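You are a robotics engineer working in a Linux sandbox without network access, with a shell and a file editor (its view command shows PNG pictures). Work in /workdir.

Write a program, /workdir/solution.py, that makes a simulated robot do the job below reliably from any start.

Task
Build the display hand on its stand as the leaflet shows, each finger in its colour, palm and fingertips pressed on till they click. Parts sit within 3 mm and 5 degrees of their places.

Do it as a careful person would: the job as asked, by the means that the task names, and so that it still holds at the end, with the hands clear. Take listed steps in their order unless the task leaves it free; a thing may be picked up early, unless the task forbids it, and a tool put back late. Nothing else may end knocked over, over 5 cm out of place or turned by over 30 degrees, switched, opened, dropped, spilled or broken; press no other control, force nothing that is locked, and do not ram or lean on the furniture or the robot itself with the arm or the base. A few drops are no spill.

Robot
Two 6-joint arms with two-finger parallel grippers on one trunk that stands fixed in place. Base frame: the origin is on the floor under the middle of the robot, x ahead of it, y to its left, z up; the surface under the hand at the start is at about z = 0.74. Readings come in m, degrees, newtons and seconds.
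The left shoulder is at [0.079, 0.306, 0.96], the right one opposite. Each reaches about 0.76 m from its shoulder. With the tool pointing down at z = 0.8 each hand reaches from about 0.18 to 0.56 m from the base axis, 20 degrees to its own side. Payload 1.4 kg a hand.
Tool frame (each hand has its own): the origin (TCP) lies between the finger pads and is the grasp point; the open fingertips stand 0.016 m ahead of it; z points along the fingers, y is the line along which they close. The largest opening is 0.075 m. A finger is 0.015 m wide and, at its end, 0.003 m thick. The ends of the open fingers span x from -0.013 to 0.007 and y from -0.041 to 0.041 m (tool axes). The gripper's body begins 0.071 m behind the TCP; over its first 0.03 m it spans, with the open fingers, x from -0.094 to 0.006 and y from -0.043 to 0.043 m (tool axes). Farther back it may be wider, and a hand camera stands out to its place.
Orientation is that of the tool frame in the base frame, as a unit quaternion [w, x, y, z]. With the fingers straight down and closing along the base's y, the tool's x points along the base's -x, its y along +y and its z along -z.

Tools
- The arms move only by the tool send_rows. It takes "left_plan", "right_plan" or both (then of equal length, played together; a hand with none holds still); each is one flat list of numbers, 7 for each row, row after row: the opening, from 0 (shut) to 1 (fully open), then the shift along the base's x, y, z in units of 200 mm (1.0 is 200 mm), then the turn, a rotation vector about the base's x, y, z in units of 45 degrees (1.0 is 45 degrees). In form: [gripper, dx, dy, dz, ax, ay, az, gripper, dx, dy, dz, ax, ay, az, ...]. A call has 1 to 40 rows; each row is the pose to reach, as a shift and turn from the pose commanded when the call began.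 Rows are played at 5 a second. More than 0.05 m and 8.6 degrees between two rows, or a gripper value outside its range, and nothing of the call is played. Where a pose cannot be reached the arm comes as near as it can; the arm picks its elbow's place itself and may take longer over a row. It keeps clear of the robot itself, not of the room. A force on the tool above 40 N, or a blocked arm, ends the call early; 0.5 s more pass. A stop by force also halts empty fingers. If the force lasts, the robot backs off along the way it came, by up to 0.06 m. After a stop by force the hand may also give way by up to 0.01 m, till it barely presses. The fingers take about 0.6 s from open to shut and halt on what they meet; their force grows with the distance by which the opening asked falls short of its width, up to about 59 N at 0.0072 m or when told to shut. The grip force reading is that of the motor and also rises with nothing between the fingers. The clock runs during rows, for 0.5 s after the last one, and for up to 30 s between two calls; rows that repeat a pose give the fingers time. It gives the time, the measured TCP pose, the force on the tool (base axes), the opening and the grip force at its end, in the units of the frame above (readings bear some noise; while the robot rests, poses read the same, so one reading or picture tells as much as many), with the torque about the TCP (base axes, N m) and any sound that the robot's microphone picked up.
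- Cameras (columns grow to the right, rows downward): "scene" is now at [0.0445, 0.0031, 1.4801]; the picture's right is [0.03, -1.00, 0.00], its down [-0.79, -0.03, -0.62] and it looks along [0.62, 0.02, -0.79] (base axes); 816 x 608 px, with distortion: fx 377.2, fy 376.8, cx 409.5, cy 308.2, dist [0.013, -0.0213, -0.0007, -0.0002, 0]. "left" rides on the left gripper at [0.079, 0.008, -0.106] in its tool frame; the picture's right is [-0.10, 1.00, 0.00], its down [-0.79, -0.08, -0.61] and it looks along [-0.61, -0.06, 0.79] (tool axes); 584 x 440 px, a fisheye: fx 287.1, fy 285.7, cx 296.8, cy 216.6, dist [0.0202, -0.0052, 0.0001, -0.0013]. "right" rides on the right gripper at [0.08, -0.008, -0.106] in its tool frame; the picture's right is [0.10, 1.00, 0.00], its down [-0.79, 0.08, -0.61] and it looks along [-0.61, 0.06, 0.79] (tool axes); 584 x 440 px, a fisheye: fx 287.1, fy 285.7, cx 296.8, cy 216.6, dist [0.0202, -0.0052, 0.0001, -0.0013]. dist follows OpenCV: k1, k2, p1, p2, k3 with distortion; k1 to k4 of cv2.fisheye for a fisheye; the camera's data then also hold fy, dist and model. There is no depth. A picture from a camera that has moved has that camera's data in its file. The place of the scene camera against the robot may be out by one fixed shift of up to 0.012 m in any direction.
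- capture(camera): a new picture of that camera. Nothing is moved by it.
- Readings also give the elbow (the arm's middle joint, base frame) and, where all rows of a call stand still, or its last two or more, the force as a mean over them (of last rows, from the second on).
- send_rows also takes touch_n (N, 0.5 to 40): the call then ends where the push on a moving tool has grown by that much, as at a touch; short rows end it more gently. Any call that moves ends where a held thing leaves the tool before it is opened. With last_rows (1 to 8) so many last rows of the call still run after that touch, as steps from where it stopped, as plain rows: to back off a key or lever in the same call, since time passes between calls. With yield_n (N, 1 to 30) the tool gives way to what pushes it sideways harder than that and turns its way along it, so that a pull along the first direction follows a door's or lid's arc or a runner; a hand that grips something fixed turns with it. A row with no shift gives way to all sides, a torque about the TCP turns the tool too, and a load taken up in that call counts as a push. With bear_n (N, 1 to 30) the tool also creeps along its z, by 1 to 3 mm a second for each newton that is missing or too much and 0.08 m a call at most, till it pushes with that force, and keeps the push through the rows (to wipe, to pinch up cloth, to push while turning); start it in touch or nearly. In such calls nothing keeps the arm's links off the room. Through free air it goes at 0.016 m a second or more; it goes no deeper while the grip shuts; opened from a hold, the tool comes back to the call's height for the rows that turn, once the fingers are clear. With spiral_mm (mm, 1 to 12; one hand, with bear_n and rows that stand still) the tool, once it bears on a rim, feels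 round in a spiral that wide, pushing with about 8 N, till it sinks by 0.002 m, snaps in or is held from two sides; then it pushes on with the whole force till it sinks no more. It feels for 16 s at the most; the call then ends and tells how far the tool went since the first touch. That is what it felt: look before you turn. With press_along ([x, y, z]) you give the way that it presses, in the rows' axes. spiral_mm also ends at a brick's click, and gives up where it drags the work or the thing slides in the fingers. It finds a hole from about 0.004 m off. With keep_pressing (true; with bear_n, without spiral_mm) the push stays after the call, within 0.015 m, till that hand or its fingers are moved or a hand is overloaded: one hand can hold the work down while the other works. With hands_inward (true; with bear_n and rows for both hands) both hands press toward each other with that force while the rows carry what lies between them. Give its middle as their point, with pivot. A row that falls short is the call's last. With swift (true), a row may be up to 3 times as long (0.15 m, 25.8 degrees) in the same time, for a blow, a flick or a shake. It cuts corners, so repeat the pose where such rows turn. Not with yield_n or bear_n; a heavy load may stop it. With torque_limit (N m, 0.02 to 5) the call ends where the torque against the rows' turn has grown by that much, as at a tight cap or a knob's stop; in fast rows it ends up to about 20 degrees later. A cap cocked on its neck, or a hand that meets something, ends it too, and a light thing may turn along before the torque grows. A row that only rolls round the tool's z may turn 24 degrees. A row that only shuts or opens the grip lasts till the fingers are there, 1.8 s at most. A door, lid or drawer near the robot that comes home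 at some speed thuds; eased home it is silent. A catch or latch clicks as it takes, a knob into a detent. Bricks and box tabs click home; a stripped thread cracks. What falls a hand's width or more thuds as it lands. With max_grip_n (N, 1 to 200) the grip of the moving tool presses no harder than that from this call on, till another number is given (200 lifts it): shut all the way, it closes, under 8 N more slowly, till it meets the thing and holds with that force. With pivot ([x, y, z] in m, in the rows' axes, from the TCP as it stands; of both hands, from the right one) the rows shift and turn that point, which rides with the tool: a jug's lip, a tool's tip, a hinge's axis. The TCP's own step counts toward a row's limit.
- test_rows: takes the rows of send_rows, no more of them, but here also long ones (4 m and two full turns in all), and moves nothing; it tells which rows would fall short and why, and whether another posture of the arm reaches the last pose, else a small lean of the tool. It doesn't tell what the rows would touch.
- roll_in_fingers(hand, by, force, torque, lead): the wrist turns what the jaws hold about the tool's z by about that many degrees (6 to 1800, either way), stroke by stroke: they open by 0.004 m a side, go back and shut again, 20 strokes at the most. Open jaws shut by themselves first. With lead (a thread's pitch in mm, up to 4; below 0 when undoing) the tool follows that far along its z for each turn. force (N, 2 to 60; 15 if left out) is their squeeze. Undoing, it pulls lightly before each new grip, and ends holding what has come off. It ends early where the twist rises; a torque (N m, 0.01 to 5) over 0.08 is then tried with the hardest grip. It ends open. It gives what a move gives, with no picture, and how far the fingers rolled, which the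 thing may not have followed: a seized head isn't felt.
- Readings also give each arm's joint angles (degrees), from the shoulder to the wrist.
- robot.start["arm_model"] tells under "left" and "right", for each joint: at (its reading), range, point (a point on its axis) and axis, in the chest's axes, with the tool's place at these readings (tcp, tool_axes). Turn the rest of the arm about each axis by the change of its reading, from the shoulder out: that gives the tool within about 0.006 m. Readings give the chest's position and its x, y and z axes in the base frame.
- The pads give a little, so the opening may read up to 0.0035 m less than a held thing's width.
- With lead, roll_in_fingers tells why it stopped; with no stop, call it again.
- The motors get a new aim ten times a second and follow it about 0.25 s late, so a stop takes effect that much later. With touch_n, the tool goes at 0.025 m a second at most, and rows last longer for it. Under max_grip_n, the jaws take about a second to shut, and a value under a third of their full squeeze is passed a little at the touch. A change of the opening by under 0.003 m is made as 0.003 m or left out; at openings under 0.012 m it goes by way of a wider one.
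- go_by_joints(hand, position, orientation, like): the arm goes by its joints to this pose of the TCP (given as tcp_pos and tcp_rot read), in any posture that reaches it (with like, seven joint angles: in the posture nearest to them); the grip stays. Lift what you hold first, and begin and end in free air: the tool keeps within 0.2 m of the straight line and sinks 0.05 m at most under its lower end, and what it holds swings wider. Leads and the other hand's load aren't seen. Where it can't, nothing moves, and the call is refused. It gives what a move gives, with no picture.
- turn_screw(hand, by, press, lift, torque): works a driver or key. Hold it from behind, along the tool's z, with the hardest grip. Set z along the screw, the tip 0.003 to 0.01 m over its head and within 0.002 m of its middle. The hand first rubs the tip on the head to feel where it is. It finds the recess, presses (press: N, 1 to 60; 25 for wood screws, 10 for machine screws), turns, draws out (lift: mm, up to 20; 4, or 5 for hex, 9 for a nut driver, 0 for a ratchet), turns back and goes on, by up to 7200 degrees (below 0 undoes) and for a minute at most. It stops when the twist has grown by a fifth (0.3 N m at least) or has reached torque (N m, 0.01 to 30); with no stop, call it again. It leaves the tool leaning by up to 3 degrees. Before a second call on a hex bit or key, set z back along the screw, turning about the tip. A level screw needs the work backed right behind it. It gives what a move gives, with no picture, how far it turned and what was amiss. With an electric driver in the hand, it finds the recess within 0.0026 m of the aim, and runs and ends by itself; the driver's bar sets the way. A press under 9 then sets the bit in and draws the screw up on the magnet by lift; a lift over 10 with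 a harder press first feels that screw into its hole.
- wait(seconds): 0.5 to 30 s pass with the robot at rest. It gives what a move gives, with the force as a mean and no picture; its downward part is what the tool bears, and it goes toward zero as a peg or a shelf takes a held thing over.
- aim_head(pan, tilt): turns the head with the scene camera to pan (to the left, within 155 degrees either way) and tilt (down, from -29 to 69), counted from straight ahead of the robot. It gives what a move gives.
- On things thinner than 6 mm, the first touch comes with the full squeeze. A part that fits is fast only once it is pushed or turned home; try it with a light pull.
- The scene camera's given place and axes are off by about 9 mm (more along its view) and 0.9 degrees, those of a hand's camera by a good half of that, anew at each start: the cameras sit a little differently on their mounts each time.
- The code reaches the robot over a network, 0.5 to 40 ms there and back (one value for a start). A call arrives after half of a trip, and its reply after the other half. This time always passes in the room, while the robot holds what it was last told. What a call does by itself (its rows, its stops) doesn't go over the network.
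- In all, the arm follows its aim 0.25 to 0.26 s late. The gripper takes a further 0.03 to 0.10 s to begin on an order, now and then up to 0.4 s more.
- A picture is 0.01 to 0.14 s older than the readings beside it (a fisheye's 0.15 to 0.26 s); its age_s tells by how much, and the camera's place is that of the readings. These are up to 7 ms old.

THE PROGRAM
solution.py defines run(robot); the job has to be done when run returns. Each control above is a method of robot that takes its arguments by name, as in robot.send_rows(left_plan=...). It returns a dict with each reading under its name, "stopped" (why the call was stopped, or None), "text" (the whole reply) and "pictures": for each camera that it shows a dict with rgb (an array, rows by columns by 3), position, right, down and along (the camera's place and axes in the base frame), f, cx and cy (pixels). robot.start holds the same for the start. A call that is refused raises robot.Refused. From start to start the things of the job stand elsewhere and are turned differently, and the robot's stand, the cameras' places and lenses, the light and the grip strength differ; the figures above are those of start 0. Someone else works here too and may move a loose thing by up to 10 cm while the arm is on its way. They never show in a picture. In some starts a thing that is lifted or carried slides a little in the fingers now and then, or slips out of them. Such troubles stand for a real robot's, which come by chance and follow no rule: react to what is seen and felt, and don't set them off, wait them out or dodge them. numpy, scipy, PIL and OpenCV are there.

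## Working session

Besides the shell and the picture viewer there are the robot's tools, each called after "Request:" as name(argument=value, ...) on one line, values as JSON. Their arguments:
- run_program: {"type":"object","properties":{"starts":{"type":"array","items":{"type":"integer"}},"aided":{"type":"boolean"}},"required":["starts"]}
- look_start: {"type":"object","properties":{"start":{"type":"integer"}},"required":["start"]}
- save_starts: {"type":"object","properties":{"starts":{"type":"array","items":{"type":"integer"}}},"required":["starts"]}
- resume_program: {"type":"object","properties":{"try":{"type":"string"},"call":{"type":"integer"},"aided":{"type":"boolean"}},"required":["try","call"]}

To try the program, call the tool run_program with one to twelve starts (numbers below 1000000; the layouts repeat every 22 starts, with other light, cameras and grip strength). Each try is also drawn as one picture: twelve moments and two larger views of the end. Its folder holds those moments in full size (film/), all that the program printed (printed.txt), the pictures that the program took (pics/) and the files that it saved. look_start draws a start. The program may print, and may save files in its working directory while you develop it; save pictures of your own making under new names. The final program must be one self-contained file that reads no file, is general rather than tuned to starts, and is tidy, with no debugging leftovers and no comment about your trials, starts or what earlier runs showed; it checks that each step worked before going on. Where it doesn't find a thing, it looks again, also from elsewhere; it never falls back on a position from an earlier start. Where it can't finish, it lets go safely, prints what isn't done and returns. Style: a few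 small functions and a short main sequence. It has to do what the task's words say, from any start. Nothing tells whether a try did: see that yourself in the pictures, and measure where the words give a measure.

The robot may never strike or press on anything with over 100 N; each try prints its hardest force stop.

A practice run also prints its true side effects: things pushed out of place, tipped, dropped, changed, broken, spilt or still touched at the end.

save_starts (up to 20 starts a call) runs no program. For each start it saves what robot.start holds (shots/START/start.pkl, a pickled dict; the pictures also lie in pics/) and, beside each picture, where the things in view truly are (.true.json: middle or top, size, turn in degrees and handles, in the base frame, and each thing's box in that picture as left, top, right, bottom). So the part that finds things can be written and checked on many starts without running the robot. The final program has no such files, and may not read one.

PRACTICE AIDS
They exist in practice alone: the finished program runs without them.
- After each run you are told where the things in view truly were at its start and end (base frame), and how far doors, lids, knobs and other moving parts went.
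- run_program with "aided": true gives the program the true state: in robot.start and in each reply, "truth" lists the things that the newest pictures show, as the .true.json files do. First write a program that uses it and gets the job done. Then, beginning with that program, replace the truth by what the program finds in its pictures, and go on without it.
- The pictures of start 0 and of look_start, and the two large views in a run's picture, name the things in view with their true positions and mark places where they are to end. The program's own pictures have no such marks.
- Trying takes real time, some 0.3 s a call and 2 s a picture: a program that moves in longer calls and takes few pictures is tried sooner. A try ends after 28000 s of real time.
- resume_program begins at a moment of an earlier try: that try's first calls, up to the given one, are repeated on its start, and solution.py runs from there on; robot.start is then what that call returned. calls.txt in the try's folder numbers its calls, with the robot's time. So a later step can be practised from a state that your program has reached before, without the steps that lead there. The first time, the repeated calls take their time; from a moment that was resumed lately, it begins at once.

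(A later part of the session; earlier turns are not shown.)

```bash
cd /workdir && cat src/b_see.py | head -c 29000
```

```text
# ---------------------------------------------------------------- pictures

WOOD = np.array([215.0, 160, 115])
GAMMA = 1.4
# colour: (range of hue, least saturation, how far outside the true outline its edge shows in px)
COLOURS = {"red": ((-12, 15), 0.68, 0), "orange": ((15, 30), 0.74, 0), "yellow": ((30, 52), 0.72, 0),
           "green": ((75, 135), 0.45, 0), "teal": ((155, 187), 0.45, -0.2), "blue": ((190, 222), 0.45, -0.22),
           "purple": ((255, 335), 0.38, 0), "white": (None, None, -0.1), "dark": (None, None, -0.15)}


def white_balance(rgb):
    """The gains that give the table's wood its standard colour."""
    pixels = rgb[::3, ::3].reshape(-1, 3) + 1.0
    r, g, b = pixels.T
    wood = (r > 90) & (r > 1.08 * g) & (g > 1.02 * b) & (r < 1.9 * g) & (r < 3.2 * b) & (r > 1.3 * b) & (r < 254)
    return (WOOD / np.median(pixels[wood], 0) if wood.sum() > 500 else np.ones(3)).astype(np.float32)


def sample(image, uv):
    uv = uv.astype(np.float32)
    return cv2.remap(image, uv[..., 0], uv[..., 1], cv2.INTER_LINEAR, borderMode=cv2.BORDER_REPLICATE)


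class Picture:
    """One picture with its lens. Points are given in the camera's axes."""

    def __init__(self, shot, gain):
        self.fisheye, self.k = shot["model"] == "fisheye", np.array(shot["dist"], float)
        self.focal, self.centre = np.array([shot["f"], shot["fy"]]), np.array([shot["cx"], shot["cy"]])
        self.size = np.array(shot["rgb"].shape[1::-1])
        self.rgb = shot["rgb"] * gain / np.float32(255)
        self.linear = self.rgb ** np.float32(GAMMA)
        self.hsv = cv2.split(cv2.cvtColor(cv2.GaussianBlur(self.rgb, (0, 0), 0.7), cv2.COLOR_RGB2HSV))
        self.masks = {}

    def pixels(self, X):
        k = self.k
        if self.fisheye:
            r = np.hypot(X[..., 0], X[..., 1]) + 1e-12
            angle = np.arctan2(r, X[..., 2])
            a = np.minimum(angle ** 2, 1.8)
            scale = angle * (1 + a * (k[0] + a * (k[1] + a * (k[2] + a * k[3])))) / r
            return X[..., :2] * scale[..., None] * self.focal + self.centre
        m = X[..., :2] / X[..., 2:]
        a = np.minimum((m * m).sum(-1, keepdims=True), 2.2)
        skew = 2 * m * (m @ k[[3, 2]])[..., None] + a * k[[3, 2]]
        return (m * (1 + a * (k[0] + a * (k[1] + a * k[4]))) + skew) * self.focal + self.centre

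    def rays(self, uv):
        m = (uv - self.centre) / self.focal
        for _ in range(5):
            r = np.linalg.norm(m, axis=-1, keepdims=True) + 1e-12
            ray = np.concatenate([m / r * np.sin(r), np.cos(r)] if self.fisheye else [m, np.ones_like(r)], -1)
            m = m + (uv - self.pixels(ray)) / self.focal
        return unit(ray)

    def slopes(self, X, normals):
        """How far the pixels of X move along their normals for each twist of the thing."""
        moved = self.pixels(X + 1e-5 * np.eye(3)[:, None]) - self.pixels(X)
        g = (moved * normals).sum(-1).T / 1e-5
        return np.hstack([g, np.cross(X, g)])

    def shows(self, uv):
        inside = ((uv > 5) & (uv < self.size - 6)).all(-1)
        return inside & (np.linalg.norm(uv - self.centre, axis=-1) < (290 if self.fisheye else np.inf))

    def mask(self, colour, lax=False):
        """Where a colour shows; if lax, also where it may show in shade or sheen."""
        if (colour, lax) not in self.masks:
            hue, saturation, value = self.hsv
            if colour == "dark":
                mask = (value < 0.45) & (saturation * value < 0.16)
            elif colour == "white":
                mask = (value > 0.42 - 0.12 * lax) * np.clip((0.42 - saturation) / 0.14, 0, 1)
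            elif colour == "wood":
                mask = (hue > 12) & (hue < 42) & (saturation > 0.25) & (saturation < 0.72) & (value > 0.35)
            else:
                (low, high), least, _ = COLOURS[colour]
                wider, paler, darkest = (6, 0.05, 0.12) if high < 60 else (25, 0.25, 0.06)
                mask = (hue - low + wider * lax) % 360 < high - low + 2 * wider * lax
                mask = mask & (saturation > least - paler * lax) & (value > darkest) | (value < 0.08) & (lax and colour == "blue")
            self.masks[colour, lax] = mask.astype(np.float32)
        return self.masks[colour, lax]

    def blobs(self, colour):
        """The middle and the area of each patch of a colour."""
        mask = cv2.morphologyEx(self.mask(colour), cv2.MORPH_CLOSE, np.ones((3, 3)))
        outlines = cv2.findContours(mask.astype(np.uint8), cv2.RETR_LIST, cv2.CHAIN_APPROX_NONE)[0]
        moments = [cv2.moments(o) for o in outlines if cv2.contourArea(o, True) < -10]
        return [(np.array([m["m10"], m["m01"]]) / m["m00"], m["m00"]) for m in moments]

    def outline(self, corners):
        """Points along the outline of a convex piece, their pixels and their outward normals."""
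        ahead = unit(corners.mean(0))
        depth = corners @ ahead
        if depth.min() < 0.005 or ahead[2] < 0.3:
            return np.zeros((0, 3)), np.zeros((0, 2)), np.zeros((0, 2))
        right = unit(np.array([ahead[2], 0, -ahead[0]]))
        flat = corners @ np.array([right, np.cross(ahead, right)]).T / depth[:, None] * self.focal[0]
        start = cv2.convexHull(flat.astype(np.float32), returnPoints=False)[:, 0]
        end = np.roll(start, -1)
        run = np.r_[0, np.cumsum(np.linalg.norm(flat[end] - flat[start], axis=1) + 1e-9)]
        count = int(np.clip(run[-1] / 2.5, 20, 200))
        at = np.interp((np.arange(count) + 0.5) / count * run[-1], run, np.arange(len(run)))
        first, last = corners[start[at.astype(int)]], corners[end[at.astype(int)]]
        return self.along(first + (last - first) * (at % 1)[:, None], last - first)

    def along(self, X, tangents):
        uv = self.pixels(X)
        return X, uv, unit(self.pixels(X + 1e-4 * unit(tangents)) - uv)[:, ::-1] * (1, -1)

    def match(self, colour, uv, normals, reach):
        """The shift at which an outline best holds a colour and has none of it outside, and how well."""
        step = max(1, reach / 14)
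        shifts = np.mgrid[-reach:reach + 0.1:step, -reach:reach + 0.1:step].reshape(2, -1).T
        band = np.clip(np.ptp(uv, axis=0).max() / 12, 1.5, 3 + step) * normals
        at, masks = uv + shifts[:, None], (self.mask(colour), self.mask(colour, lax=True))
        scores = np.maximum(*((sample(mask, at - band) - sample(mask, at + band)).mean(1) for mask in masks))
        near = scores >= scores.max() - 0.03
        near &= np.linalg.norm(shifts - shifts[scores.argmax()], axis=1) <= 3 * step
        return scores.max(), shifts[near].mean(0)

    def edges(self, colour, uv, normals, reach):
        """How far out along each normal the edge of a colour lies; nan where there is none."""
        t = np.arange(-reach - 2, reach + 2.01, 0.5)
        line = uv[:, None] + normals[:, None] * t[:, None]
        profile, member = sample(self.linear, line), sample(self.mask(colour), line)
        inner = (profile * member[..., None]).sum((0, 1)) / (member.sum() + 1e-9)
        outer = profile[:, -2:].mean(1)
        contrast = unit(inner + 1e-9) * (colour != "dark") - outer / np.sqrt((outer ** 2).sum(1, keepdims=True) + 0.01)
        level = (profile * unit(contrast + 1e-9)[:, None]).sum(2)
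        fall = cv2.filter2D(level, -1, np.array([[1, 2, 2, 0, -2, -2, -1]]) / 5)[:, 3:-3]
        crests = fall[:, 1:-1] * (fall[:, 1:-1] >= np.maximum(fall[:, :-2], fall[:, 2:]))
        k = (crests * (1 - 0.4 * (t[4:-4] / (reach + 0.5)) ** 2)).argmax(1) + 1
        rows = np.arange(len(k))
        before, peak, after = fall[rows, k - 1], fall[rows, k], fall[rows, k + 1]
        offset = t[k + 3] + np.clip((before - after) / np.minimum(before - 2 * peak + after, -1e-9) / 4, -0.5, 0.5)
        held = sample(self.mask(colour, lax=True), uv[:, None] + normals[:, None] * (offset[:, None] - (2, 3))[..., None]).max(1)
        sound = (crests[rows, k - 1] > 0.02) & (held > 0.4)
        return np.where(sound, offset - COLOURS[colour][2], np.nan)


# ---------------------------------------------------------------- the filter

class Belief:
    """Mean and covariance of the small corrections to all poses and to the arms' models."""

    def __init__(self):
        self.x, self.P = np.zeros(0), np.zeros((0, 0))

    def block(self, spread):
        first = len(self.x)
        self.x, self.P = np.pad(self.x, (0, len(spread))), np.pad(self.P, (0, len(spread)))
        self.fade(slice(first, len(self.x)), 0, spread)
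        return slice(first, len(self.x))

    def state(self):
        return self.x.copy(), self.P.copy()

    def fade(self, block, keep, spread):
        """Keeps a share of what is known of a block and adds noise to it."""
        self.x[block] *= keep
        self.P[block] *= keep
        self.P[:, block] *= keep
        self.P[block, block] += np.diag(np.square(spread))

    def fuse(self, prior, H, b):
        """One Gauss-Newton step from a prior, with evidence H, b linearised at the present mean."""
        x, P = prior
        used = np.flatnonzero(np.diag(H))
        H = H[np.ix_(used, used)]
        gain = np.linalg.solve(np.eye(len(used)) + H @ P[np.ix_(used, used)], H @ P[used])
        P = P - P[:, used] @ gain
        self.P = (P + P.T) / 2
        self.x = x + self.P[:, used] @ (b[used] + H @ (self.x - x)[used])


class Node:
    """A frame that rides on a parent, or on the room; the filter corrects it about a pivot."""

    def __init__(self, belief):
        self.belief, self.block = belief, belief.block(np.zeros(6))
        self.parent, self.pivot, self.rest = None, np.eye(4), np.eye(4)

    def put(self, parent, T, spread, pivot=None):
        """Sets the frame anew in its parent's axes; spread is in mm and degrees."""
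        self.parent, self.pivot = parent, frame(T[:3, 3] if pivot is None else pivot)
        self.rest = inverse(self.pivot) @ T
        self.loosen(spread, keep=0)

    def loosen(self, spread, keep=1):
        self.belief.fade(self.block, keep, np.multiply(spread, [MM] * 3 + [DEG] * 3))

    def local(self):
        x = self.belief.x[self.block]
        return self.pivot @ frame(x[:3], turn(*x[3:])) @ self.rest

    def pose(self):
        return self.parent.pose() @ self.local() if self.parent else self.local()

    def twists(self):
        """The frame's twist in the room for each of the filter's corrections."""
        J = self.parent.twists() if self.parent else np.zeros((6, len(self.belief.x)))
        pivot = self.pivot @ frame(self.belief.x[self.block][:3])
        J[:, self.block] = adjoint(self.parent.pose() @ pivot if self.parent else pivot)
        return J


class ArmModel:
    """Where a tool truly is: its readings corrected for the base, joint offsets, flex, play and a passing rest."""
    FLEX = np.radians([0, 0.04, 0.02, 0.5, 0.7, 0])
    REST = np.radians([0.08, 0.06, 0.06, 0.12, 0.12, 0.15])

    def __init__(self, belief, hand, q):
        self.belief, self.hand, self.q, self.sides = belief, hand, q, np.zeros(6)
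        self.base = belief.block([10 * MM] * 3 + [1 * DEG] * 2)
        self.errors = belief.block(np.r_[[2 * DEG] * 6, np.radians([0, 0.08, 0.1, 0.3, 0.5, 0.5]), [0.15 * DEG] * 6, self.REST])
        self.moved_to(q)

    def moved_to(self, q):
        keep = 0.9 * np.exp(-np.linalg.norm(q - self.q) / 0.4)
        self.belief.fade(slice(self.errors.stop - 6, self.errors.stop), keep, self.REST * np.sqrt(1 - keep ** 2))
        self.q, self.torque, self.sides = q, gravity_torque(self.hand, q), self.sides_at(q)

    def came_from(self, q):
        """Notes the way by which the joints made the last stretch to their readings."""
        now, self.q = self.q, q
        self.q, self.sides = now, self.sides_at(now)

    def sides_at(self, q):
        """On which side of its play each joint lies: where gravity holds it, else behind its last motion."""
        trailing = np.clip(self.sides - (q - self.q) / (0.15 * DEG), -1, 1)
        return np.clip(trailing + gravity_torque(self.hand, q) / 0.08, -1, 1)

    def slack(self, torque, sides):
        offset, flex, play, rest = self.belief.x[self.errors].reshape(4, 6)
        return offset + (self.FLEX + flex) * torque + play * sides + rest

    def footing(self):
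        x, at = self.belief.x[self.base], shoulder(self.hand)
        return frame(at + x[:3], turn(*x[3:])) @ frame(-at)

    def pose(self):
        return self.footing() @ forward(self.hand, self.q + self.slack(self.torque, self.sides))[0]

    def twists(self):
        _, points, axes = forward(self.hand, self.q + self.slack(self.torque, self.sides))
        joints = adjoint(self.footing()) @ np.hstack([np.cross(points, axes), axes]).T
        J = np.zeros((6, len(self.belief.x)))
        J[:, self.base] = adjoint(frame(apply(self.footing(), shoulder(self.hand))))[:, :5]
        J[:, self.errors] = np.hstack([joints, joints * self.torque, joints * self.sides, joints])
        return J

    def solids(self, width, from_hand):
        """The arm's pieces and their poses; from its own hand camera only the gripper shows."""
        T, points, _ = forward(self.hand, self.q + self.slack(self.torque, self.sides))
        placed = [(solid, T @ frame([0, side * width / 2, 0])) for side in (1, -1) for solid in FINGER_SOLIDS[side]]
        placed += [(solid, T) for solid in GRIPPER_SOLIDS[:1 if from_hand else None]]
        for link, a, b in zip([] if from_hand else LINK_SOLIDS, points[1:], points[2:]):
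            placed.append((link, frame(a, turn(z=heading(b - a)) @ turn(y=np.arccos(unit(b - a)[2])))))
        return [(solid, self.footing() @ T) for solid, T in placed]

    def readings_for(self, T, exact=True):
        """The joint readings at which the tool is truly at T; None beyond the arm's length."""
        q = joints_for(self.hand, inverse(self.footing()) @ T)
        if q is None or not exact:
            return None if q is None else q - self.slack(0, 0)
        torque = gravity_torque(self.hand, q)
        return q - self.slack(torque, self.sides_at(q - self.slack(torque, self.sides)))


class Thing(Node):
    """A part of the kit. Its frame lies under its middle, with z up as it stands in the finished hand."""

    def __init__(self, belief, name, colour, solids):
        super().__init__(belief)
        self.name, self.colour, self.solids = name, colour, solids
        self.skin = np.vstack([solid.skin() for solid in solids])
        self.radius, self.height = solids[0].corners[:, 1].max(), solids[0].corners[:, 2].max()
        self.round, self.weight = len(solids) == 1, PALM_WEIGHT * (name == "palm")
        self.known = self.lost = False
        self.may_lie, self.may_have_toppled, self.failures = colour == "blue", False, []

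    def middle(self):
        return apply(self.pose(), self.solids[0].middle)

    def bearer(self):
        """The stand for a fitted part, else the thing itself."""
        return self.parent.bearer() if isinstance(self.parent, Thing) else self

    def lies(self):
        return bool(abs(self.pose()[2, 2]) < 0.5)

    def resting_poses(self):
        """The ways it can lie on the table with its middle over the origin."""
        yaws = np.arange(0, 360, 15 if self.round else 6) * DEG
        turns = [np.eye(3)] if self.round else [turn(z=yaw) for yaw in yaws]
        if self.round and self.may_lie:
            turns += [turn(z=yaw) @ turn(y=np.pi / 2) for yaw in yaws]
        middle, corners = self.solids[0].middle, self.solids[0].corners
        return [frame(np.r_[-(R @ middle)[:2], TABLE - (corners @ R[2]).min()], R) for R in turns]

    def stop_poses(self):
        """The ways to set it down between two grips: upright, or lying if it lies now."""
        poses = self.resting_poses()
        return poses[:1] + poses[1::3] * self.lies() if self.round else poses[::5]

    def unsettle(self, mm):
        """Allows for its having slid by some mm: on the table, on its pin or between the fingers."""
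        if self.parent is None:
            spins = min(mm * 0.04 / self.solids[0].reach, 10) * (not self.round or self.lies())
            self.loosen([mm, mm, 0, 0, 0, spins])
        elif isinstance(self.parent, Thing):
            self.loosen(np.multiply(mm, [0.1, 0.1, 1, 0.1, 0.1, 0 if self.round else 0.5]))
        else:
            self.loosen(np.multiply(mm, [1, 0.1, 1, 0.2, 2, 0.2] if self.round else [1, 0.1, 1, 0.7, 2, 0.7]))

    def lay(self, T, spread=10):
        """Takes it to rest on the table at about T."""
        self.put(None, T, [0, 0, 0.1, 0, 0, 0], apply(T, self.solids[0].middle))
        self.unsettle(spread)
        self.known, self.lost, self.may_have_toppled = True, False, self.round and self.may_lie

    def drop(self):
        """Takes it to have fallen to somewhere on the table."""
        self.lay(frame(self.middle() * (1, 1, 0)) @ self.resting_poses()[0])
        self.lost = True


class Sight:
    """Finds the things in one picture and corrects the filter by their outlines."""

    def __init__(self, world, picture, camera, screens):
        self.world, self.belief, self.things = world, world.belief, list(world.things.values())
        self.picture, self.camera, self.screens = picture, camera, screens
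        self.fits, self.expected = {}, set()

    def colour(self, thing):
        """Seen from below, a held fingertip lies in the gripper's shade."""
        shaded = thing.colour == "blue" and thing.parent is self.camera.parent and thing.middle()[2] > self.camera.pose()[2, 3]
        return "dark" if shaded else thing.colour

    def solids_in_view(self):
        view = inverse(self.camera.pose())
        placed = [(thing, view @ thing.pose()) for thing in self.things if thing.known and not thing.lost]
        return [(thing, solid, T) for thing, T in placed for solid in thing.solids] + [(None, *s) for s in self.screens]

    def contour(self, thing, T, solids):
        """The unhidden part of a thing's outline at T, and what share of the whole that is."""
        pieces = [(s, self.picture.outline(apply(T, s.corners))) for s in thing.solids if not s.shiny]
        X, uv, normals = (np.vstack(column) for column in zip(*(piece for _, piece in pieces)))
        owner = np.concatenate([np.full(len(piece[0]), thing.solids.index(s)) for s, piece in pieces])
        seen, outer = self.picture.shows(uv), np.ones(len(uv), bool)
        if seen.any():
            rays, depth = self.picture.rays(uv + 2 * normals), np.linalg.norm(X, axis=1)
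            for index, solid in enumerate(thing.solids if not thing.round else []):
                outer &= (owner == index) | np.isinf(solid.entered_at(inverse(T)[:3, 3], rays @ T[:3, :3]))
            nearest, alike = np.full(len(uv), np.inf), np.zeros(len(uv), bool)
            for other, solid, S in solids:
                middle = apply(S, solid.middle)
                if other is not thing and (middle @ middle - (rays @ middle).max() ** 2) < solid.reach ** 2:
                    entry = solid.entered_at(inverse(S)[:3, 3], rays @ S[:3, :3])
                    colour = "white" if solid.shiny else other.colour if other else "dark"
                    alike[entry < nearest], nearest = colour == self.colour(thing), np.minimum(nearest, entry)
            seen &= ~alike & (nearest > depth + 1 * MM)
        seen &= outer
        return X[seen], uv[seen], normals[seen], seen.sum() / max(outer.sum(), 1)

    def relative(self, thing):
        view = inverse(self.camera.pose())
        return view @ thing.pose(), adjoint(view) @ (thing.twists() - self.camera.twists())

    def sight_roughly(self, ignored):
        """Looks for each thing, the largest first, as far around its place as the filter leaves open."""
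        eye, found, solids = self.camera.pose()[:3, 3], [], self.solids_in_view()
        known = [thing for thing in self.things if thing.known and not thing.lost and thing not in ignored]
        for thing in sorted(known, key=lambda t: np.linalg.norm(t.middle() - eye) / t.solids[0].reach):
            T, J = self.relative(thing)
            X, uv, normals, share = self.contour(thing, T, solids)
            if share < 0.3 or len(uv) < 12 or np.linalg.norm(T[:3, 3]) > (0.55 if self.picture.fisheye else 2):
                continue
            if share > 0.7:
                self.expected.add(thing)
            G = self.picture.slopes(np.tile(X.mean(0), (2, 1)), np.eye(2)) @ J
            doubt = np.sqrt(np.linalg.eigvalsh(G @ self.belief.P @ G.T)[1])
            score, shift = self.picture.match(self.colour(thing), uv, normals, np.clip(3.5 * doubt, 2, 60))
            if score > (0.55 if doubt > 3 else 0.4) and (share > 0.55 or doubt < 3):
                found.append(thing)
                if doubt > 1:
                    weight = (1 + 0.015 * np.ptp(uv, axis=0).max()) ** -2
                    self.belief.fuse((self.belief.x, self.belief.P), weight * G.T @ G, weight * G.T @ shift)
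                    solids = self.solids_in_view()
        return found

    def evidence(self, colour, X, uv, normals, reach):
        """What the edges near an outline say of its twist, allowing for an unknown blur and shift; and their fit."""
        offsets = self.picture.edges(colour, uv, normals, reach)
        trust = np.where((apply(self.camera.pose(), X)[:, 2] < TABLE + 3 * MM) & (colour == "dark"), 0.2, 1)
        weights = trust * np.nan_to_num(1 / (1 + (offsets / (0.4 * reach)) ** 2) ** 2)
        A = np.hstack([self.picture.slopes(X, normals), normals, np.ones((len(X), 1))])
        weighted = A.T * weights / 0.5 ** 2
        H, b = weighted @ A + np.diag([0] * 6 + [0.2 ** -2] * 3), weighted @ np.nan_to_num(offsets)
        K = H[:6, 6:] @ np.linalg.inv(H[6:, 6:])
        return H[:6, :6] - K @ H[6:, :6], b[:6] - K @ b[6:], weights.sum() / trust.sum()

    def sight_closely(self, things, prior, reaches=(5, 3, 2, 2)):
        for reach in reaches:
            H, b, solids, self.fits = np.zeros_like(prior[1]), np.zeros_like(prior[0]), self.solids_in_view(), {}
            for thing in things:
                T, J = self.relative(thing)
                X, uv, normals, _ = self.contour(thing, T, solids)
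                if len(uv) >= 10:
                    Ht, bt, self.fits[thing] = self.evidence(self.colour(thing), X, uv, normals, reach)
                    H, b = H + J.T @ Ht @ J, b + J.T @ bt
            self.belief.fuse(prior, H, b)

    def try_pose(self, thing, T, solids):
        """Slides and spins a pose on the table till its outline lies on the picture's edges."""
        view = inverse(self.camera.pose())
        for reach in (4, 3, 2, 2):
            X, uv, normals, share = self.contour(thing, view @ T, solids)
            if share < 0.55 or len(uv) < 10:
                return 0, T
            H, b, fit = self.evidence(thing.colour, X, uv, normals, reach)
            pivot = frame(apply(T, thing.solids[0].middle))
            J = adjoint(view @ pivot)[:, [0, 1, 2, 5]]
            x = np.linalg.solve(J.T @ H @ J + np.diag([1e4, 1e4, 1e5, 30]), J.T @ b)
            T = pivot @ frame(x[:3], turn(z=x[3])) @ inverse(pivot) @ T
        return fit if sample(self.picture.mask("wood"), uv[None] + 4 * normals).mean() > 0.4 else 0, T

    def candidates(self, thing):
        """(fit, pose) for each patch of its colour that could be this thing on the table, and isn't the leaflet or a fitted part."""
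        camera, solids = self.camera.pose(), self.solids_in_view()
        rests, out = thing.resting_poses(), []
        elsewhere = self.world.cloud(*(other for other in self.things if other.parent is None or other.bearer() is thing)) - camera[:3, 3]
        for middle, area in self.picture.blobs(thing.colour):
            ray = camera[:3, :3] @ self.picture.rays(middle)
            span = (TABLE + thing.height / 2 - camera[2, 3]) / min(ray[2], -1e-3)
            spot, size = camera[:3, 3] + span * ray, thing.solids[0].reach / span * self.picture.focal[0]
            if not (0.25 < area / size ** 2 < 8 and 0.1 < spot[0] < 0.9 and abs(spot[1]) < 0.75):
                continue
            if np.linalg.norm(np.cross(elsewhere, ray), axis=1).min(initial=1) < 8 * MM:
                continue
            guesses = []
            for rest in rests:
                T = frame(np.r_[spot[:2], 0]) @ rest
                _, uv, normals, share = self.contour(thing, inverse(camera) @ T, [])
                if share > 0.55:
                    score, shift = self.picture.match(thing.colour, uv, normals, np.ceil(0.3 * size))
                    ray = camera[:3, :3] @ self.picture.rays(middle + shift)
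                    moved = camera[:3, 3] + (spot[2] - camera[2, 3]) / ray[2] * ray
                    guesses.append((score, frame(moved - spot) @ T))
            guesses = sorted((g for g in guesses if g[0] > 0.4), key=lambda g: -g[0])[:6]
            out += sorted((self.try_pose(thing, T, solids) for _, T in guesses), key=lambda c: -c[0])[:1]
        return out

    def recover(self, missing):
        """Gives patches that nothing explains to the missing things that they fit best."""
        offers = [(fit, thing, T) for thing in missing for fit, T in self.candidates(thing) if fit > 0.55]
        near = lambda thing, T: 0.1 * min(np.linalg.norm((thing.pose() - T)[:2, 3]), 0.2) / 0.2 * thing.known
        found = []
        for fit, thing, T in sorted(offers, key=lambda o: near(*o[1:]) - o[0]):
            spot = apply(T, thing.solids[0].middle)
            if thing.name == "stand" and thing.known:
                if np.linalg.norm(thing.middle() - spot) > 0.15:
                    continue
                T = T @ frame(R=turn(z=np.pi * (T[:3, 0] @ thing.pose()[:3, 0] < 0)))
            if thing not in found and all(np.linalg.norm(other.middle() - spot) > 0.75 * (other.radius + thing.radius)
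                                          for other in self.things if other.known and not other.lost and other.bearer() is not thing):
                T[2, 3] = TABLE - (thing.solids[0].corners @ T[2, :3]).min()
                thing.lay(T, 20)
                found.append(thing)
        return found

    def reconsider(self, thing):
        """Tries the other ways in which a round thing may lie."""
        spot, solids = frame(thing.middle() * (1, 1, 0)), self.solids_in_view()
        tried = [self.try_pose(thing, T, solids) for T in [thing.pose()] + [spot @ T for T in thing.resting_poses()[::3]]]
        scores = [fit - np.linalg.norm(apply(T, thing.solids[0].middle) - thing.middle()) / 0.05 for fit, T in tried]
        fit, T = tried[np.argmax(scores)]
        if fit > 0.6 and max(scores) > scores[0] + 0.1:
            thing.lay(T, 3)
        return fit > 0.6

    def sight_all(self, state, shifted=(), ignored=()):
        """Corrects the filter from a state, allowing for some things to have shifted; gives those that show."""
        self.belief.x, self.belief.P = state[0].copy(), state[1].copy()
        for thing in shifted:
            thing.unsettle(4)
        prior, found = self.belief.state(), self.sight_roughly(ignored)
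        self.sight_closely(found, prior)
        return found

    def misfits(self, least):
        return {thing for thing in self.things if self.fits.get(thing, thing not in self.expected) < least}

    def study(self):
        """Corrects the filter by all that shows, looks for what is missing, and tells how well each thing fits."""
        state = self.belief.state()
        found, doubtful = self.sight_all(state), self.misfits(0.45)
        if doubtful:
            bearers = {t.bearer() for t in doubtful} - {t.bearer() for t, fit in self.fits.items() if fit > 0.6}
            found = self.sight_all(state, doubtful | bearers)
            ignored = self.misfits(0.45) | self.misfits(0.6) & doubtful
            self.sight_all(state, doubtful - ignored | bearers & {t.bearer() for t in doubtful - ignored}, ignored)
        fits, again = self.fits, []
        for thing in self.things:
            if thing in self.expected and thing.parent is None:
                if thing in found and thing.may_have_toppled and fits.get(thing, 0) < 0.75 and self.reconsider(thing):
                    again.append(thing)
                thing.lost = thing not in [*fits, *again]
        again += self.recover([thing for thing in self.things if thing.lost or not thing.known])
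        for thing in found:
            thing.lost = False
        self.sight_closely(again, self.belief.state(), (3, 2))
        self.fits = {**fits, **self.fits}
        for thing in self.fits:
            thing.unsettle(0.1)
        return self.fits

    def upright_card(self):
        """Points over the leaflet, whose foot is the lower edge of a large white patch at the back."""
        mask = cv2.morphologyEx((self.picture.mask("white") > 0.5).astype(np.uint8), cv2.MORPH_CLOSE, np.ones((5, 5)))
        cv2.drawContours(mask, cv2.findContours(mask, cv2.RETR_EXTERNAL, cv2.CHAIN_APPROX_SIMPLE)[0], -1, 1, -1)
        mask = cv2.morphologyEx(mask, cv2.MORPH_OPEN, np.ones((61, 31)))
        camera = self.camera.pose()
        rays = self.picture.rays(
```

```bash
cd /workdir && cat src/b_see.py | tail -c +29001
```

```text
np.argwhere(mask[:-1, ::4] > mask[1:, ::4])[:, ::-1] * (4.0, 1)) @ camera[:3, :3].T
        feet = camera[:3, 3] + rays * (TABLE - camera[2, 3]) / rays[:, 2:]
        feet = feet[(feet[:, 0] > 0.55) & (feet[:, 0] < 0.95) & (abs(feet[:, 1]) < 0.7)]
        return (feet[:, None] + np.arange(0, 0.26, 0.01)[:, None] * UP).reshape(-1, 3)

    def measure_mount(self, width):
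        """Corrects a hand camera's place on its gripper by the outline of the two open fingers."""
        at = np.arange(0.1, len(FINGER) - 1, 0.125)
        steps = np.diff(FINGER, axis=0)[at.astype(int)]
        points = (FINGER[at.astype(int)] + steps * (at % 1)[:, None]) * MM + (0, width / 2, 0)
        points, steps = np.vstack([points, points * (1, -1, 1)]), np.vstack([-steps, steps * (1, -1, 1)])
        prior, view = self.belief.state(), inverse(self.camera.local())
        X, _, normals = self.picture.along(apply(view, points), steps @ view[:3, :3].T)
        shifts = np.mgrid[-16:17:2, -16:17:2, -20:21:2].reshape(3, -1).T * MM
        uv = self.picture.pixels(X[::2] - (shifts @ view[:3, :3].T)[:, None])
        light = np.minimum(cv2.GaussianBlur(self.picture.hsv[2], (0, 0), 1.5), 0.6)
        scores = (sample(light, uv + 3 * normals[::2]) - sample(light, uv - 3 * normals[::2])).mean(1)
        self.belief.x[self.camera.block][:3] += shifts[(scores - 0.4 * np.linalg.norm(shifts, axis=1)).argmax()]
        for reach in (5, 3, 2, 2):
            view = inverse(self.camera.local())
            H, b, fit = self.evidence("dark", *self.picture.along(apply(view, points), steps @ view[:3, :3].T), reach)
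            J = adjoint(inverse(self.camera.pose())) @ (self.camera.parent.twists() - self.camera.twists())
            self.belief.fuse(prior, J.T @ H @ J, J.T @ b)
        return fit


def kit(belief):
    """All things of the job, by name."""
    things = [Thing(belief, "stand", "dark", STAND_SHAPE), Thing(belief, "cuff", "teal", CUFF_SHAPE),
              Thing(belief, "wrist ring", "dark", RING_SHAPE), Thing(belief, "palm", "white", PALM_SHAPE)]
    for colour, (_, _, lengths) in DIGITS.items():
        things += [Thing(belief, f"{kind} {colour} segment", colour, [bead(diameter, length, 2)])
                   for kind, diameter, length in zip(("long", "short"), (20.8, 19.05), lengths)]
    things += [Thing(belief, f"fingertip {n + 1}", "blue", TIP_SHAPE) for n in range(len(DIGITS))]
    return {thing.name: thing for thing in things}


def tool_reading(reading, hand):
    w, x, y, z = reading[hand + "_tcp_rot"]
    return frame(reading[hand + "_tcp_pos"], Rotation.from_quat([x, y, z, w]).as_matrix())


def joint_reading(reading, hand):
    """The joint angles, sharpened by the finer reading of the tool's position."""
    sign = -SIDE[hand]
    q = np.radians(np.delete(reading[hand + "_joint angles"], 2) - (0, 0, 0, 0, 90, 0)) * (sign, 1, 1, 1, sign, sign)
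    T, points, axes = forward(hand, q)
    J = np.cross(axes, T[:3, 3] - points).T
    return q + J.T @ np.linalg.solve(J @ J.T + 0.02 * np.eye(3), reading[hand + "_tcp_pos"] - T[:3, 3])


def camera_reading(shot):
    U, _, V = np.linalg.svd(np.array([shot["right"], shot["down"], shot["along"]]).T)
    return frame(shot["position"], U @ V)


class World:
    """All that is known of the things, the arms and the cameras."""

    def __init__(self, robot):
        self.robot, self.belief = robot, Belief()
        self.reading = start = robot.start
        shots = start["pictures"]
        self.things, self.fixtures = kit(self.belief), np.zeros((0, 3))
        self.gains = {name: white_balance(shot["rgb"]) for name, shot in shots.items()}
        self.cameras = {name: Node(self.belief) for name in shots}
        self.cameras["scene"].put(None, camera_reading(shots["scene"]), [10, 10, 10, 0.7, 0.7, 0.7])
        self.arms = {hand: ArmModel(self.belief, hand, joint_reading(start, hand)) for hand in SIDE}
        for hand, arm in self.arms.items():
            mount = inverse(tool_reading(start, hand)) @ camera_reading(shots[hand])
            self.cameras[hand].put(arm, mount, [5, 5, 5, 0.3, 0.3, 0.3])
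            self.sight(hand, shots[hand]).measure_mount(start[hand + "_width"])

    def take(self, reading):
        self.reading = reading
        for hand, arm in self.arms.items():
            q = joint_reading(reading, hand)
            if abs(q - arm.q).max() > 0.05 * DEG:
                arm.moved_to(q)

    def loose(self):
        """The parts that are still on the table."""
        return [thing for thing in self.things.values() if thing.parent is None and thing.name != "stand"]

    def cloud(self, *without):
        """Points all over the things that the arms have to keep clear of."""
        return np.vstack([self.fixtures] + [apply(t.pose(), t.skin) for t in self.things.values() if t.known and t not in without])

    def look(self, name):
        return self.sight(name).study()

    def sight(self, name, shot=None):
        shot = shot or self.robot.capture(camera=name)["pictures"][name]
        view = inverse(self.cameras[name].pose())
        screens = [(solid, view @ T) for hand, arm in self.arms.items() for solid, T in arm.solids(self.reading[hand + "_width"], hand == name)]
        return Sight(self, Picture(shot, self.gains[name]), self.cameras[name], screens)
```

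```bash
cd /workdir && cat src/d_plan.py
```

```text
# ---------------------------------------------------------------- planning

HOVER, DRAG, DRAG_HOVER = 45 * MM, 70 * MM, 25 * MM
SPINS = {spin: frame(R=turn(z=spin * DEG)) for spin in range(0, 360, 15)}
REGRIP_COST = 2.5


class Hold(NamedTuple):
    """A way to hold a thing: across an upright line at x (mm), the fingers leaning from it and, if it lies, askew."""
    x: float
    lean: int
    skew: int = 0

    def on(self, thing):
        """The tool's axes, the point between the pads and the width there, all in the thing's frame."""
        axes = turn(x=self.skew * DEG) @ tool_axes(0, self.lean * DEG)
        if not thing.round:
            top = next(foot + sum(lengths) + PIN_STUB for x, foot, lengths in DIGITS.values() if x == self.x)
            return axes, np.array([self.x, 0, top - 10]) * MM, 2 * PIN_RADIUS * MM
        height = 10 * MM if thing.colour in ("blue", "teal") else max(10 * MM, thing.height - 8 * MM)
        corners = thing.solids[0].corners
        across = corners @ axes[:, 1]
        if not self.skew:
            return axes, height * UP, np.ptp(across)
        contacts = np.array([corners[side * across > (side * across).max() - 0.3 * MM].mean(0) for side in (1, -1)])
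        return axes, contacts.mean(0) + axes[:, 2] * np.ptp(contacts @ axes[:, 2]) / 2, np.ptp(across)


class Grip(NamedTuple):
    """A hold by one hand; a thing that isn't round is also held at a certain spin about the gripped line."""
    hand: str
    hold: Hold
    spin: int

    def likeness(self, other):
        alike = self.hand == other.hand and self.hold.skew == other.hold.skew
        return alike * max(1.5 - abs(self.hold.lean - other.hold.lean) / 30, 0)


class Place(NamedTuple):
    """A pose of a thing, reached straight down from rise above it; it may be let go up to spare too high.

    The fingers open by play there, may have to push down by push newtons, and lean by lean degrees at most.
    """
    T: np.ndarray
    rise: float = HOVER
    spare: float = 0
    play: float = 14 * MM
    push: float = 0
    lean: int = 180


class Way(NamedTuple):
    """How a grip works out at a place: the tool's pose there, the joints above it and the height at which to let go."""
    cost: float
    place: Place
    tool: np.ndarray
    hover: np.ndarray
    height: float


class Move(NamedTuple):
    """The first leg of a thing's route, with the cost of the whole route."""
    cost: float
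    thing: Thing
    grip: Grip
    take: Way
    put: Way


def holds(thing, askew=False):
    if not thing.round:
        return [Hold(x, lean) for x, _, _ in DIGITS.values() if abs(x) < 20 for lean in range(-90, 91, 10)]
    square = [Hold(0, lean) for lean in range(-90, 141 if thing.lies() else 91, 10)]
    skews = [skew for skew in range(0, 360, 30 if askew else 90) if skew % 180 and thing.lies()]
    return square + [Hold(0, lean, skew) for skew in skews for lean in range(90, 141, 10 if askew else 25)]


def posture_cost(q, tool):
    """Grows near the joints' ends and with a slanting tool."""
    margin = np.minimum(q - LOWEST, HIGHEST - q) / DEG
    cramped = np.square(np.clip(1 - margin / (15, 15, 40, 15, 20, 20), 0, 1)).sum()
    return cramped + 0.25 * (np.arccos(-tool[2, 2].clip(-1, 1)) ** 2 + 0.5 * q[4] ** 2 + 0.25 * q[5] ** 2)


def shaft(tool, width, place, cloud, skin):
    """The least height over a place that the tool gets down to in the clear, and its clearance on the way.

    Open, it has to pass the thing's own skin as well as the cloud; shut, nothing else may lie between the fingers.
    """
    lowest, room = None, 1
    for height in np.linspace(place.rise, 0, int(place.rise / (8 * MM)) + 2):
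        T = raised(tool, height)
        here = min(clearance(T, width + place.play, np.vstack([cloud, skin]), 3 * MM), clearance(T, width, cloud),
                   height_over_table(T, 2 * MM))
        if here < (3 if lowest is not None and lowest <= place.spare else 1) * MM and here < place.play / 2 - 0.6 * MM:
            break
        lowest, room = height, min(room, here)
    return lowest, room


def hidden(tool, cloud):
    """Whether points of a cloud lie in the hand camera's line of sight to the fingertips."""
    near = (cloud - apply(tool, GRIP_POINT)) @ tool[:3, :3]
    sight = unit(HAND_CAMERA - GRIP_POINT)
    return ((near @ sight > 10 * MM) & (np.linalg.norm(np.cross(near, sight), axis=1) < 5 * MM)).any()


def tool_poses(thing, hold, place, tipped):
    """By spin, the tool's poses with level jaws. If tipped, a thing that is held far aslant stands on its rim."""
    axes, point, _ = hold.on(thing)
    tilt = np.sign(hold.lean) * np.clip(abs(hold.lean) - (45 if hold.lean > 0 else 30), 0, 20) * DEG * tipped
    line = frame((hold.x * MM, 0, 0))
    held = inverse(line) @ frame(thing.radius * abs(np.sin(tilt)) * UP, turn(y=tilt)) @ frame(point, axes) @ frame(-GRIP_POINT)
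    tools = {spin: place.T @ line @ S @ held for spin, S in SPINS.items() if not (hold.skew and spin)}
    return {spin: T for spin, T in tools.items() if abs(T[2, 1]) < 0.1 and height_over_table(raised(T, place.spare)) > 0}, abs(tilt)


def ways(arms, thing, choices, place, cloud, tipped=False):
    """The best way for each grip that serves at a place."""
    cloud = cloud[np.linalg.norm((cloud - place.T[:3, 3])[:, :2], axis=1) < 0.25]
    skin, found = apply(place.T, thing.skin), {}
    for hold in (hold for hold in choices if abs(hold.lean) <= place.lean):
        tools, tilt = tool_poses(thing, hold, place, tipped)
        for arm in arms:
            reached = [(spin, tool, arm.reach(tool), arm.reach(raised(tool, place.rise))) for spin, tool in tools.items()]
            reached = [(max(posture_cost(q, tool) for q in (low, high)), spin, tool, low, high)
                       for spin, tool, low, high in reached if low is not None and high is not None]
            for cost, spin, tool, low, high in sorted(reached, key=lambda r: r[0]):
                grip = Grip(arm.hand, hold, None if thing.round else spin)
                if grip in found and found[grip].cost <= cost:
                    break
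                body = min(body_clearance(arm.hand, q) for q in (high, low, pushing(arm.hand, low, -place.push * UP)))
                if body < 5 * MM:
                    continue
                height, room = shaft(tool, hold.on(thing)[2], place, cloud, skin)
                if height is not None and height <= place.spare and link_clearance(*forward(arm.hand, low)[1:], np.vstack([cloud, skin])) > 0:
                    cost += np.clip(1 - room / (0.4 * place.play + 1 * MM), 0, 1) + (max(0.035 - body, 0) / 0.018) ** 2
                    cost += 8 * height + tilt + 0.3 * bool(hold.skew) + hidden(raised(tool, place.rise - 13 * MM), cloud)
                    if grip not in found or cost < found[grip].cost:
                        found[grip] = Way(cost, place, tool, high, height)
    return found


def cheapest(offers):
    """Keeps the cheapest way for each grip."""
    return dict(sorted(offers, key=lambda offer: -offer[1].cost))


def plan(arms, thing, goals, stops, cloud, askew=False):
    """The first move of the cheapest route of a thing to one of its goals, by way of stops if need be; or None."""
    def best():
        moves = [Move(take[g].cost + put[g].cost + sum(map(g.likeness, thing.failures)), thing, g, take[g], put[g])
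                 for g in take if g in put]
        return min(moves, key=lambda move: move.cost, default=None)

    take = ways(arms, thing, holds(thing, askew), Place(thing.pose()), cloud)
    choices = list(dict.fromkeys(holds(thing) + [grip.hold for grip in take]))
    put = cheapest(offer for goal in goals for offer in ways(arms, thing, choices, goal, cloud).items()) if take else {}
    if put and stops and not (best() and best().cost < REGRIP_COST):
        leave = [ways(arms, thing, choices, stop, cloud) for stop in stops]
        arrive = [ways(arms, thing, choices, stop, cloud, True) if thing.round and stop.T[2, 2] > 0.5 else w for stop, w in zip(stops, leave)]
        for _ in range(3):
            onward = [min((w[g].cost + put[g].cost for g in w if g in put), default=None) for w in leave]
            put = cheapest(list(put.items()) + [(grip, way._replace(cost=way.cost + REGRIP_COST + rest))
                                                for w, rest in zip(arrive, onward) if rest is not None for grip, way in w.items()])
    return best()


def grips_at(arms, thing, T, cloud):
    return ways(arms, thing, holds(thing, askew=True), Place(T), cloud)


def drags(arms, thing, cloud):
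    """The ways to draw a thing along with shut fingertips: first to where it can be gripped, then toward the table's middle."""
    top = np.r_[thing.middle()[:2], apply(thing.pose(), thing.skin)[:, 2].max() - 7 * MM]
    inward = heading((0.4, 0.5 * top[1]) - top[:2])
    pulls = [turn(z=inward + aside * DEG)[:, 0] for aside in (0, 20, -20, 40, -40, 65, -65, 90, -90)]
    useful = [pull for pull in pulls if grips_at(arms, thing, frame(0.7 * DRAG * pull) @ thing.pose(), cloud)]
    for some, beyond, hooking in itertools.product((useful, pulls[:5]), (1.2, 0.6, 0, -0.3, -0.6), (True, False)):
        for pull, lean, roll, arm in itertools.product(some, range(34, 65, 5), (0, 90, -90), arms):
            axes = tool_axes(heading(-pull if hooking else top - shoulder(arm.hand)), lean * DEG) @ turn(z=roll * DEG)
            tool = frame(top - beyond * thing.radius * pull, axes) @ frame(-16 * MM * UP)
            stages = [raised(tool, DRAG_HOVER)] + [frame(share * DRAG * pull) @ tool for share in np.linspace(0, 1, 5)]
            postures = (arm.reach(T, 0) for T in stages)
            if height_over_table(tool, 2 * MM) > 0 and all(q is not None and body_clearance(arm.hand, q) > 8 * MM for q in postures):
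                yield arm, stages


def first_drag(arms, thing, cloud):
    clear = (drag for drag in drags(arms, thing, cloud) if all(clearance(T, 2 * thing.radius, cloud, 3 * MM) > 3 * MM for T in drag[1]))
    return next(clear, None)
```

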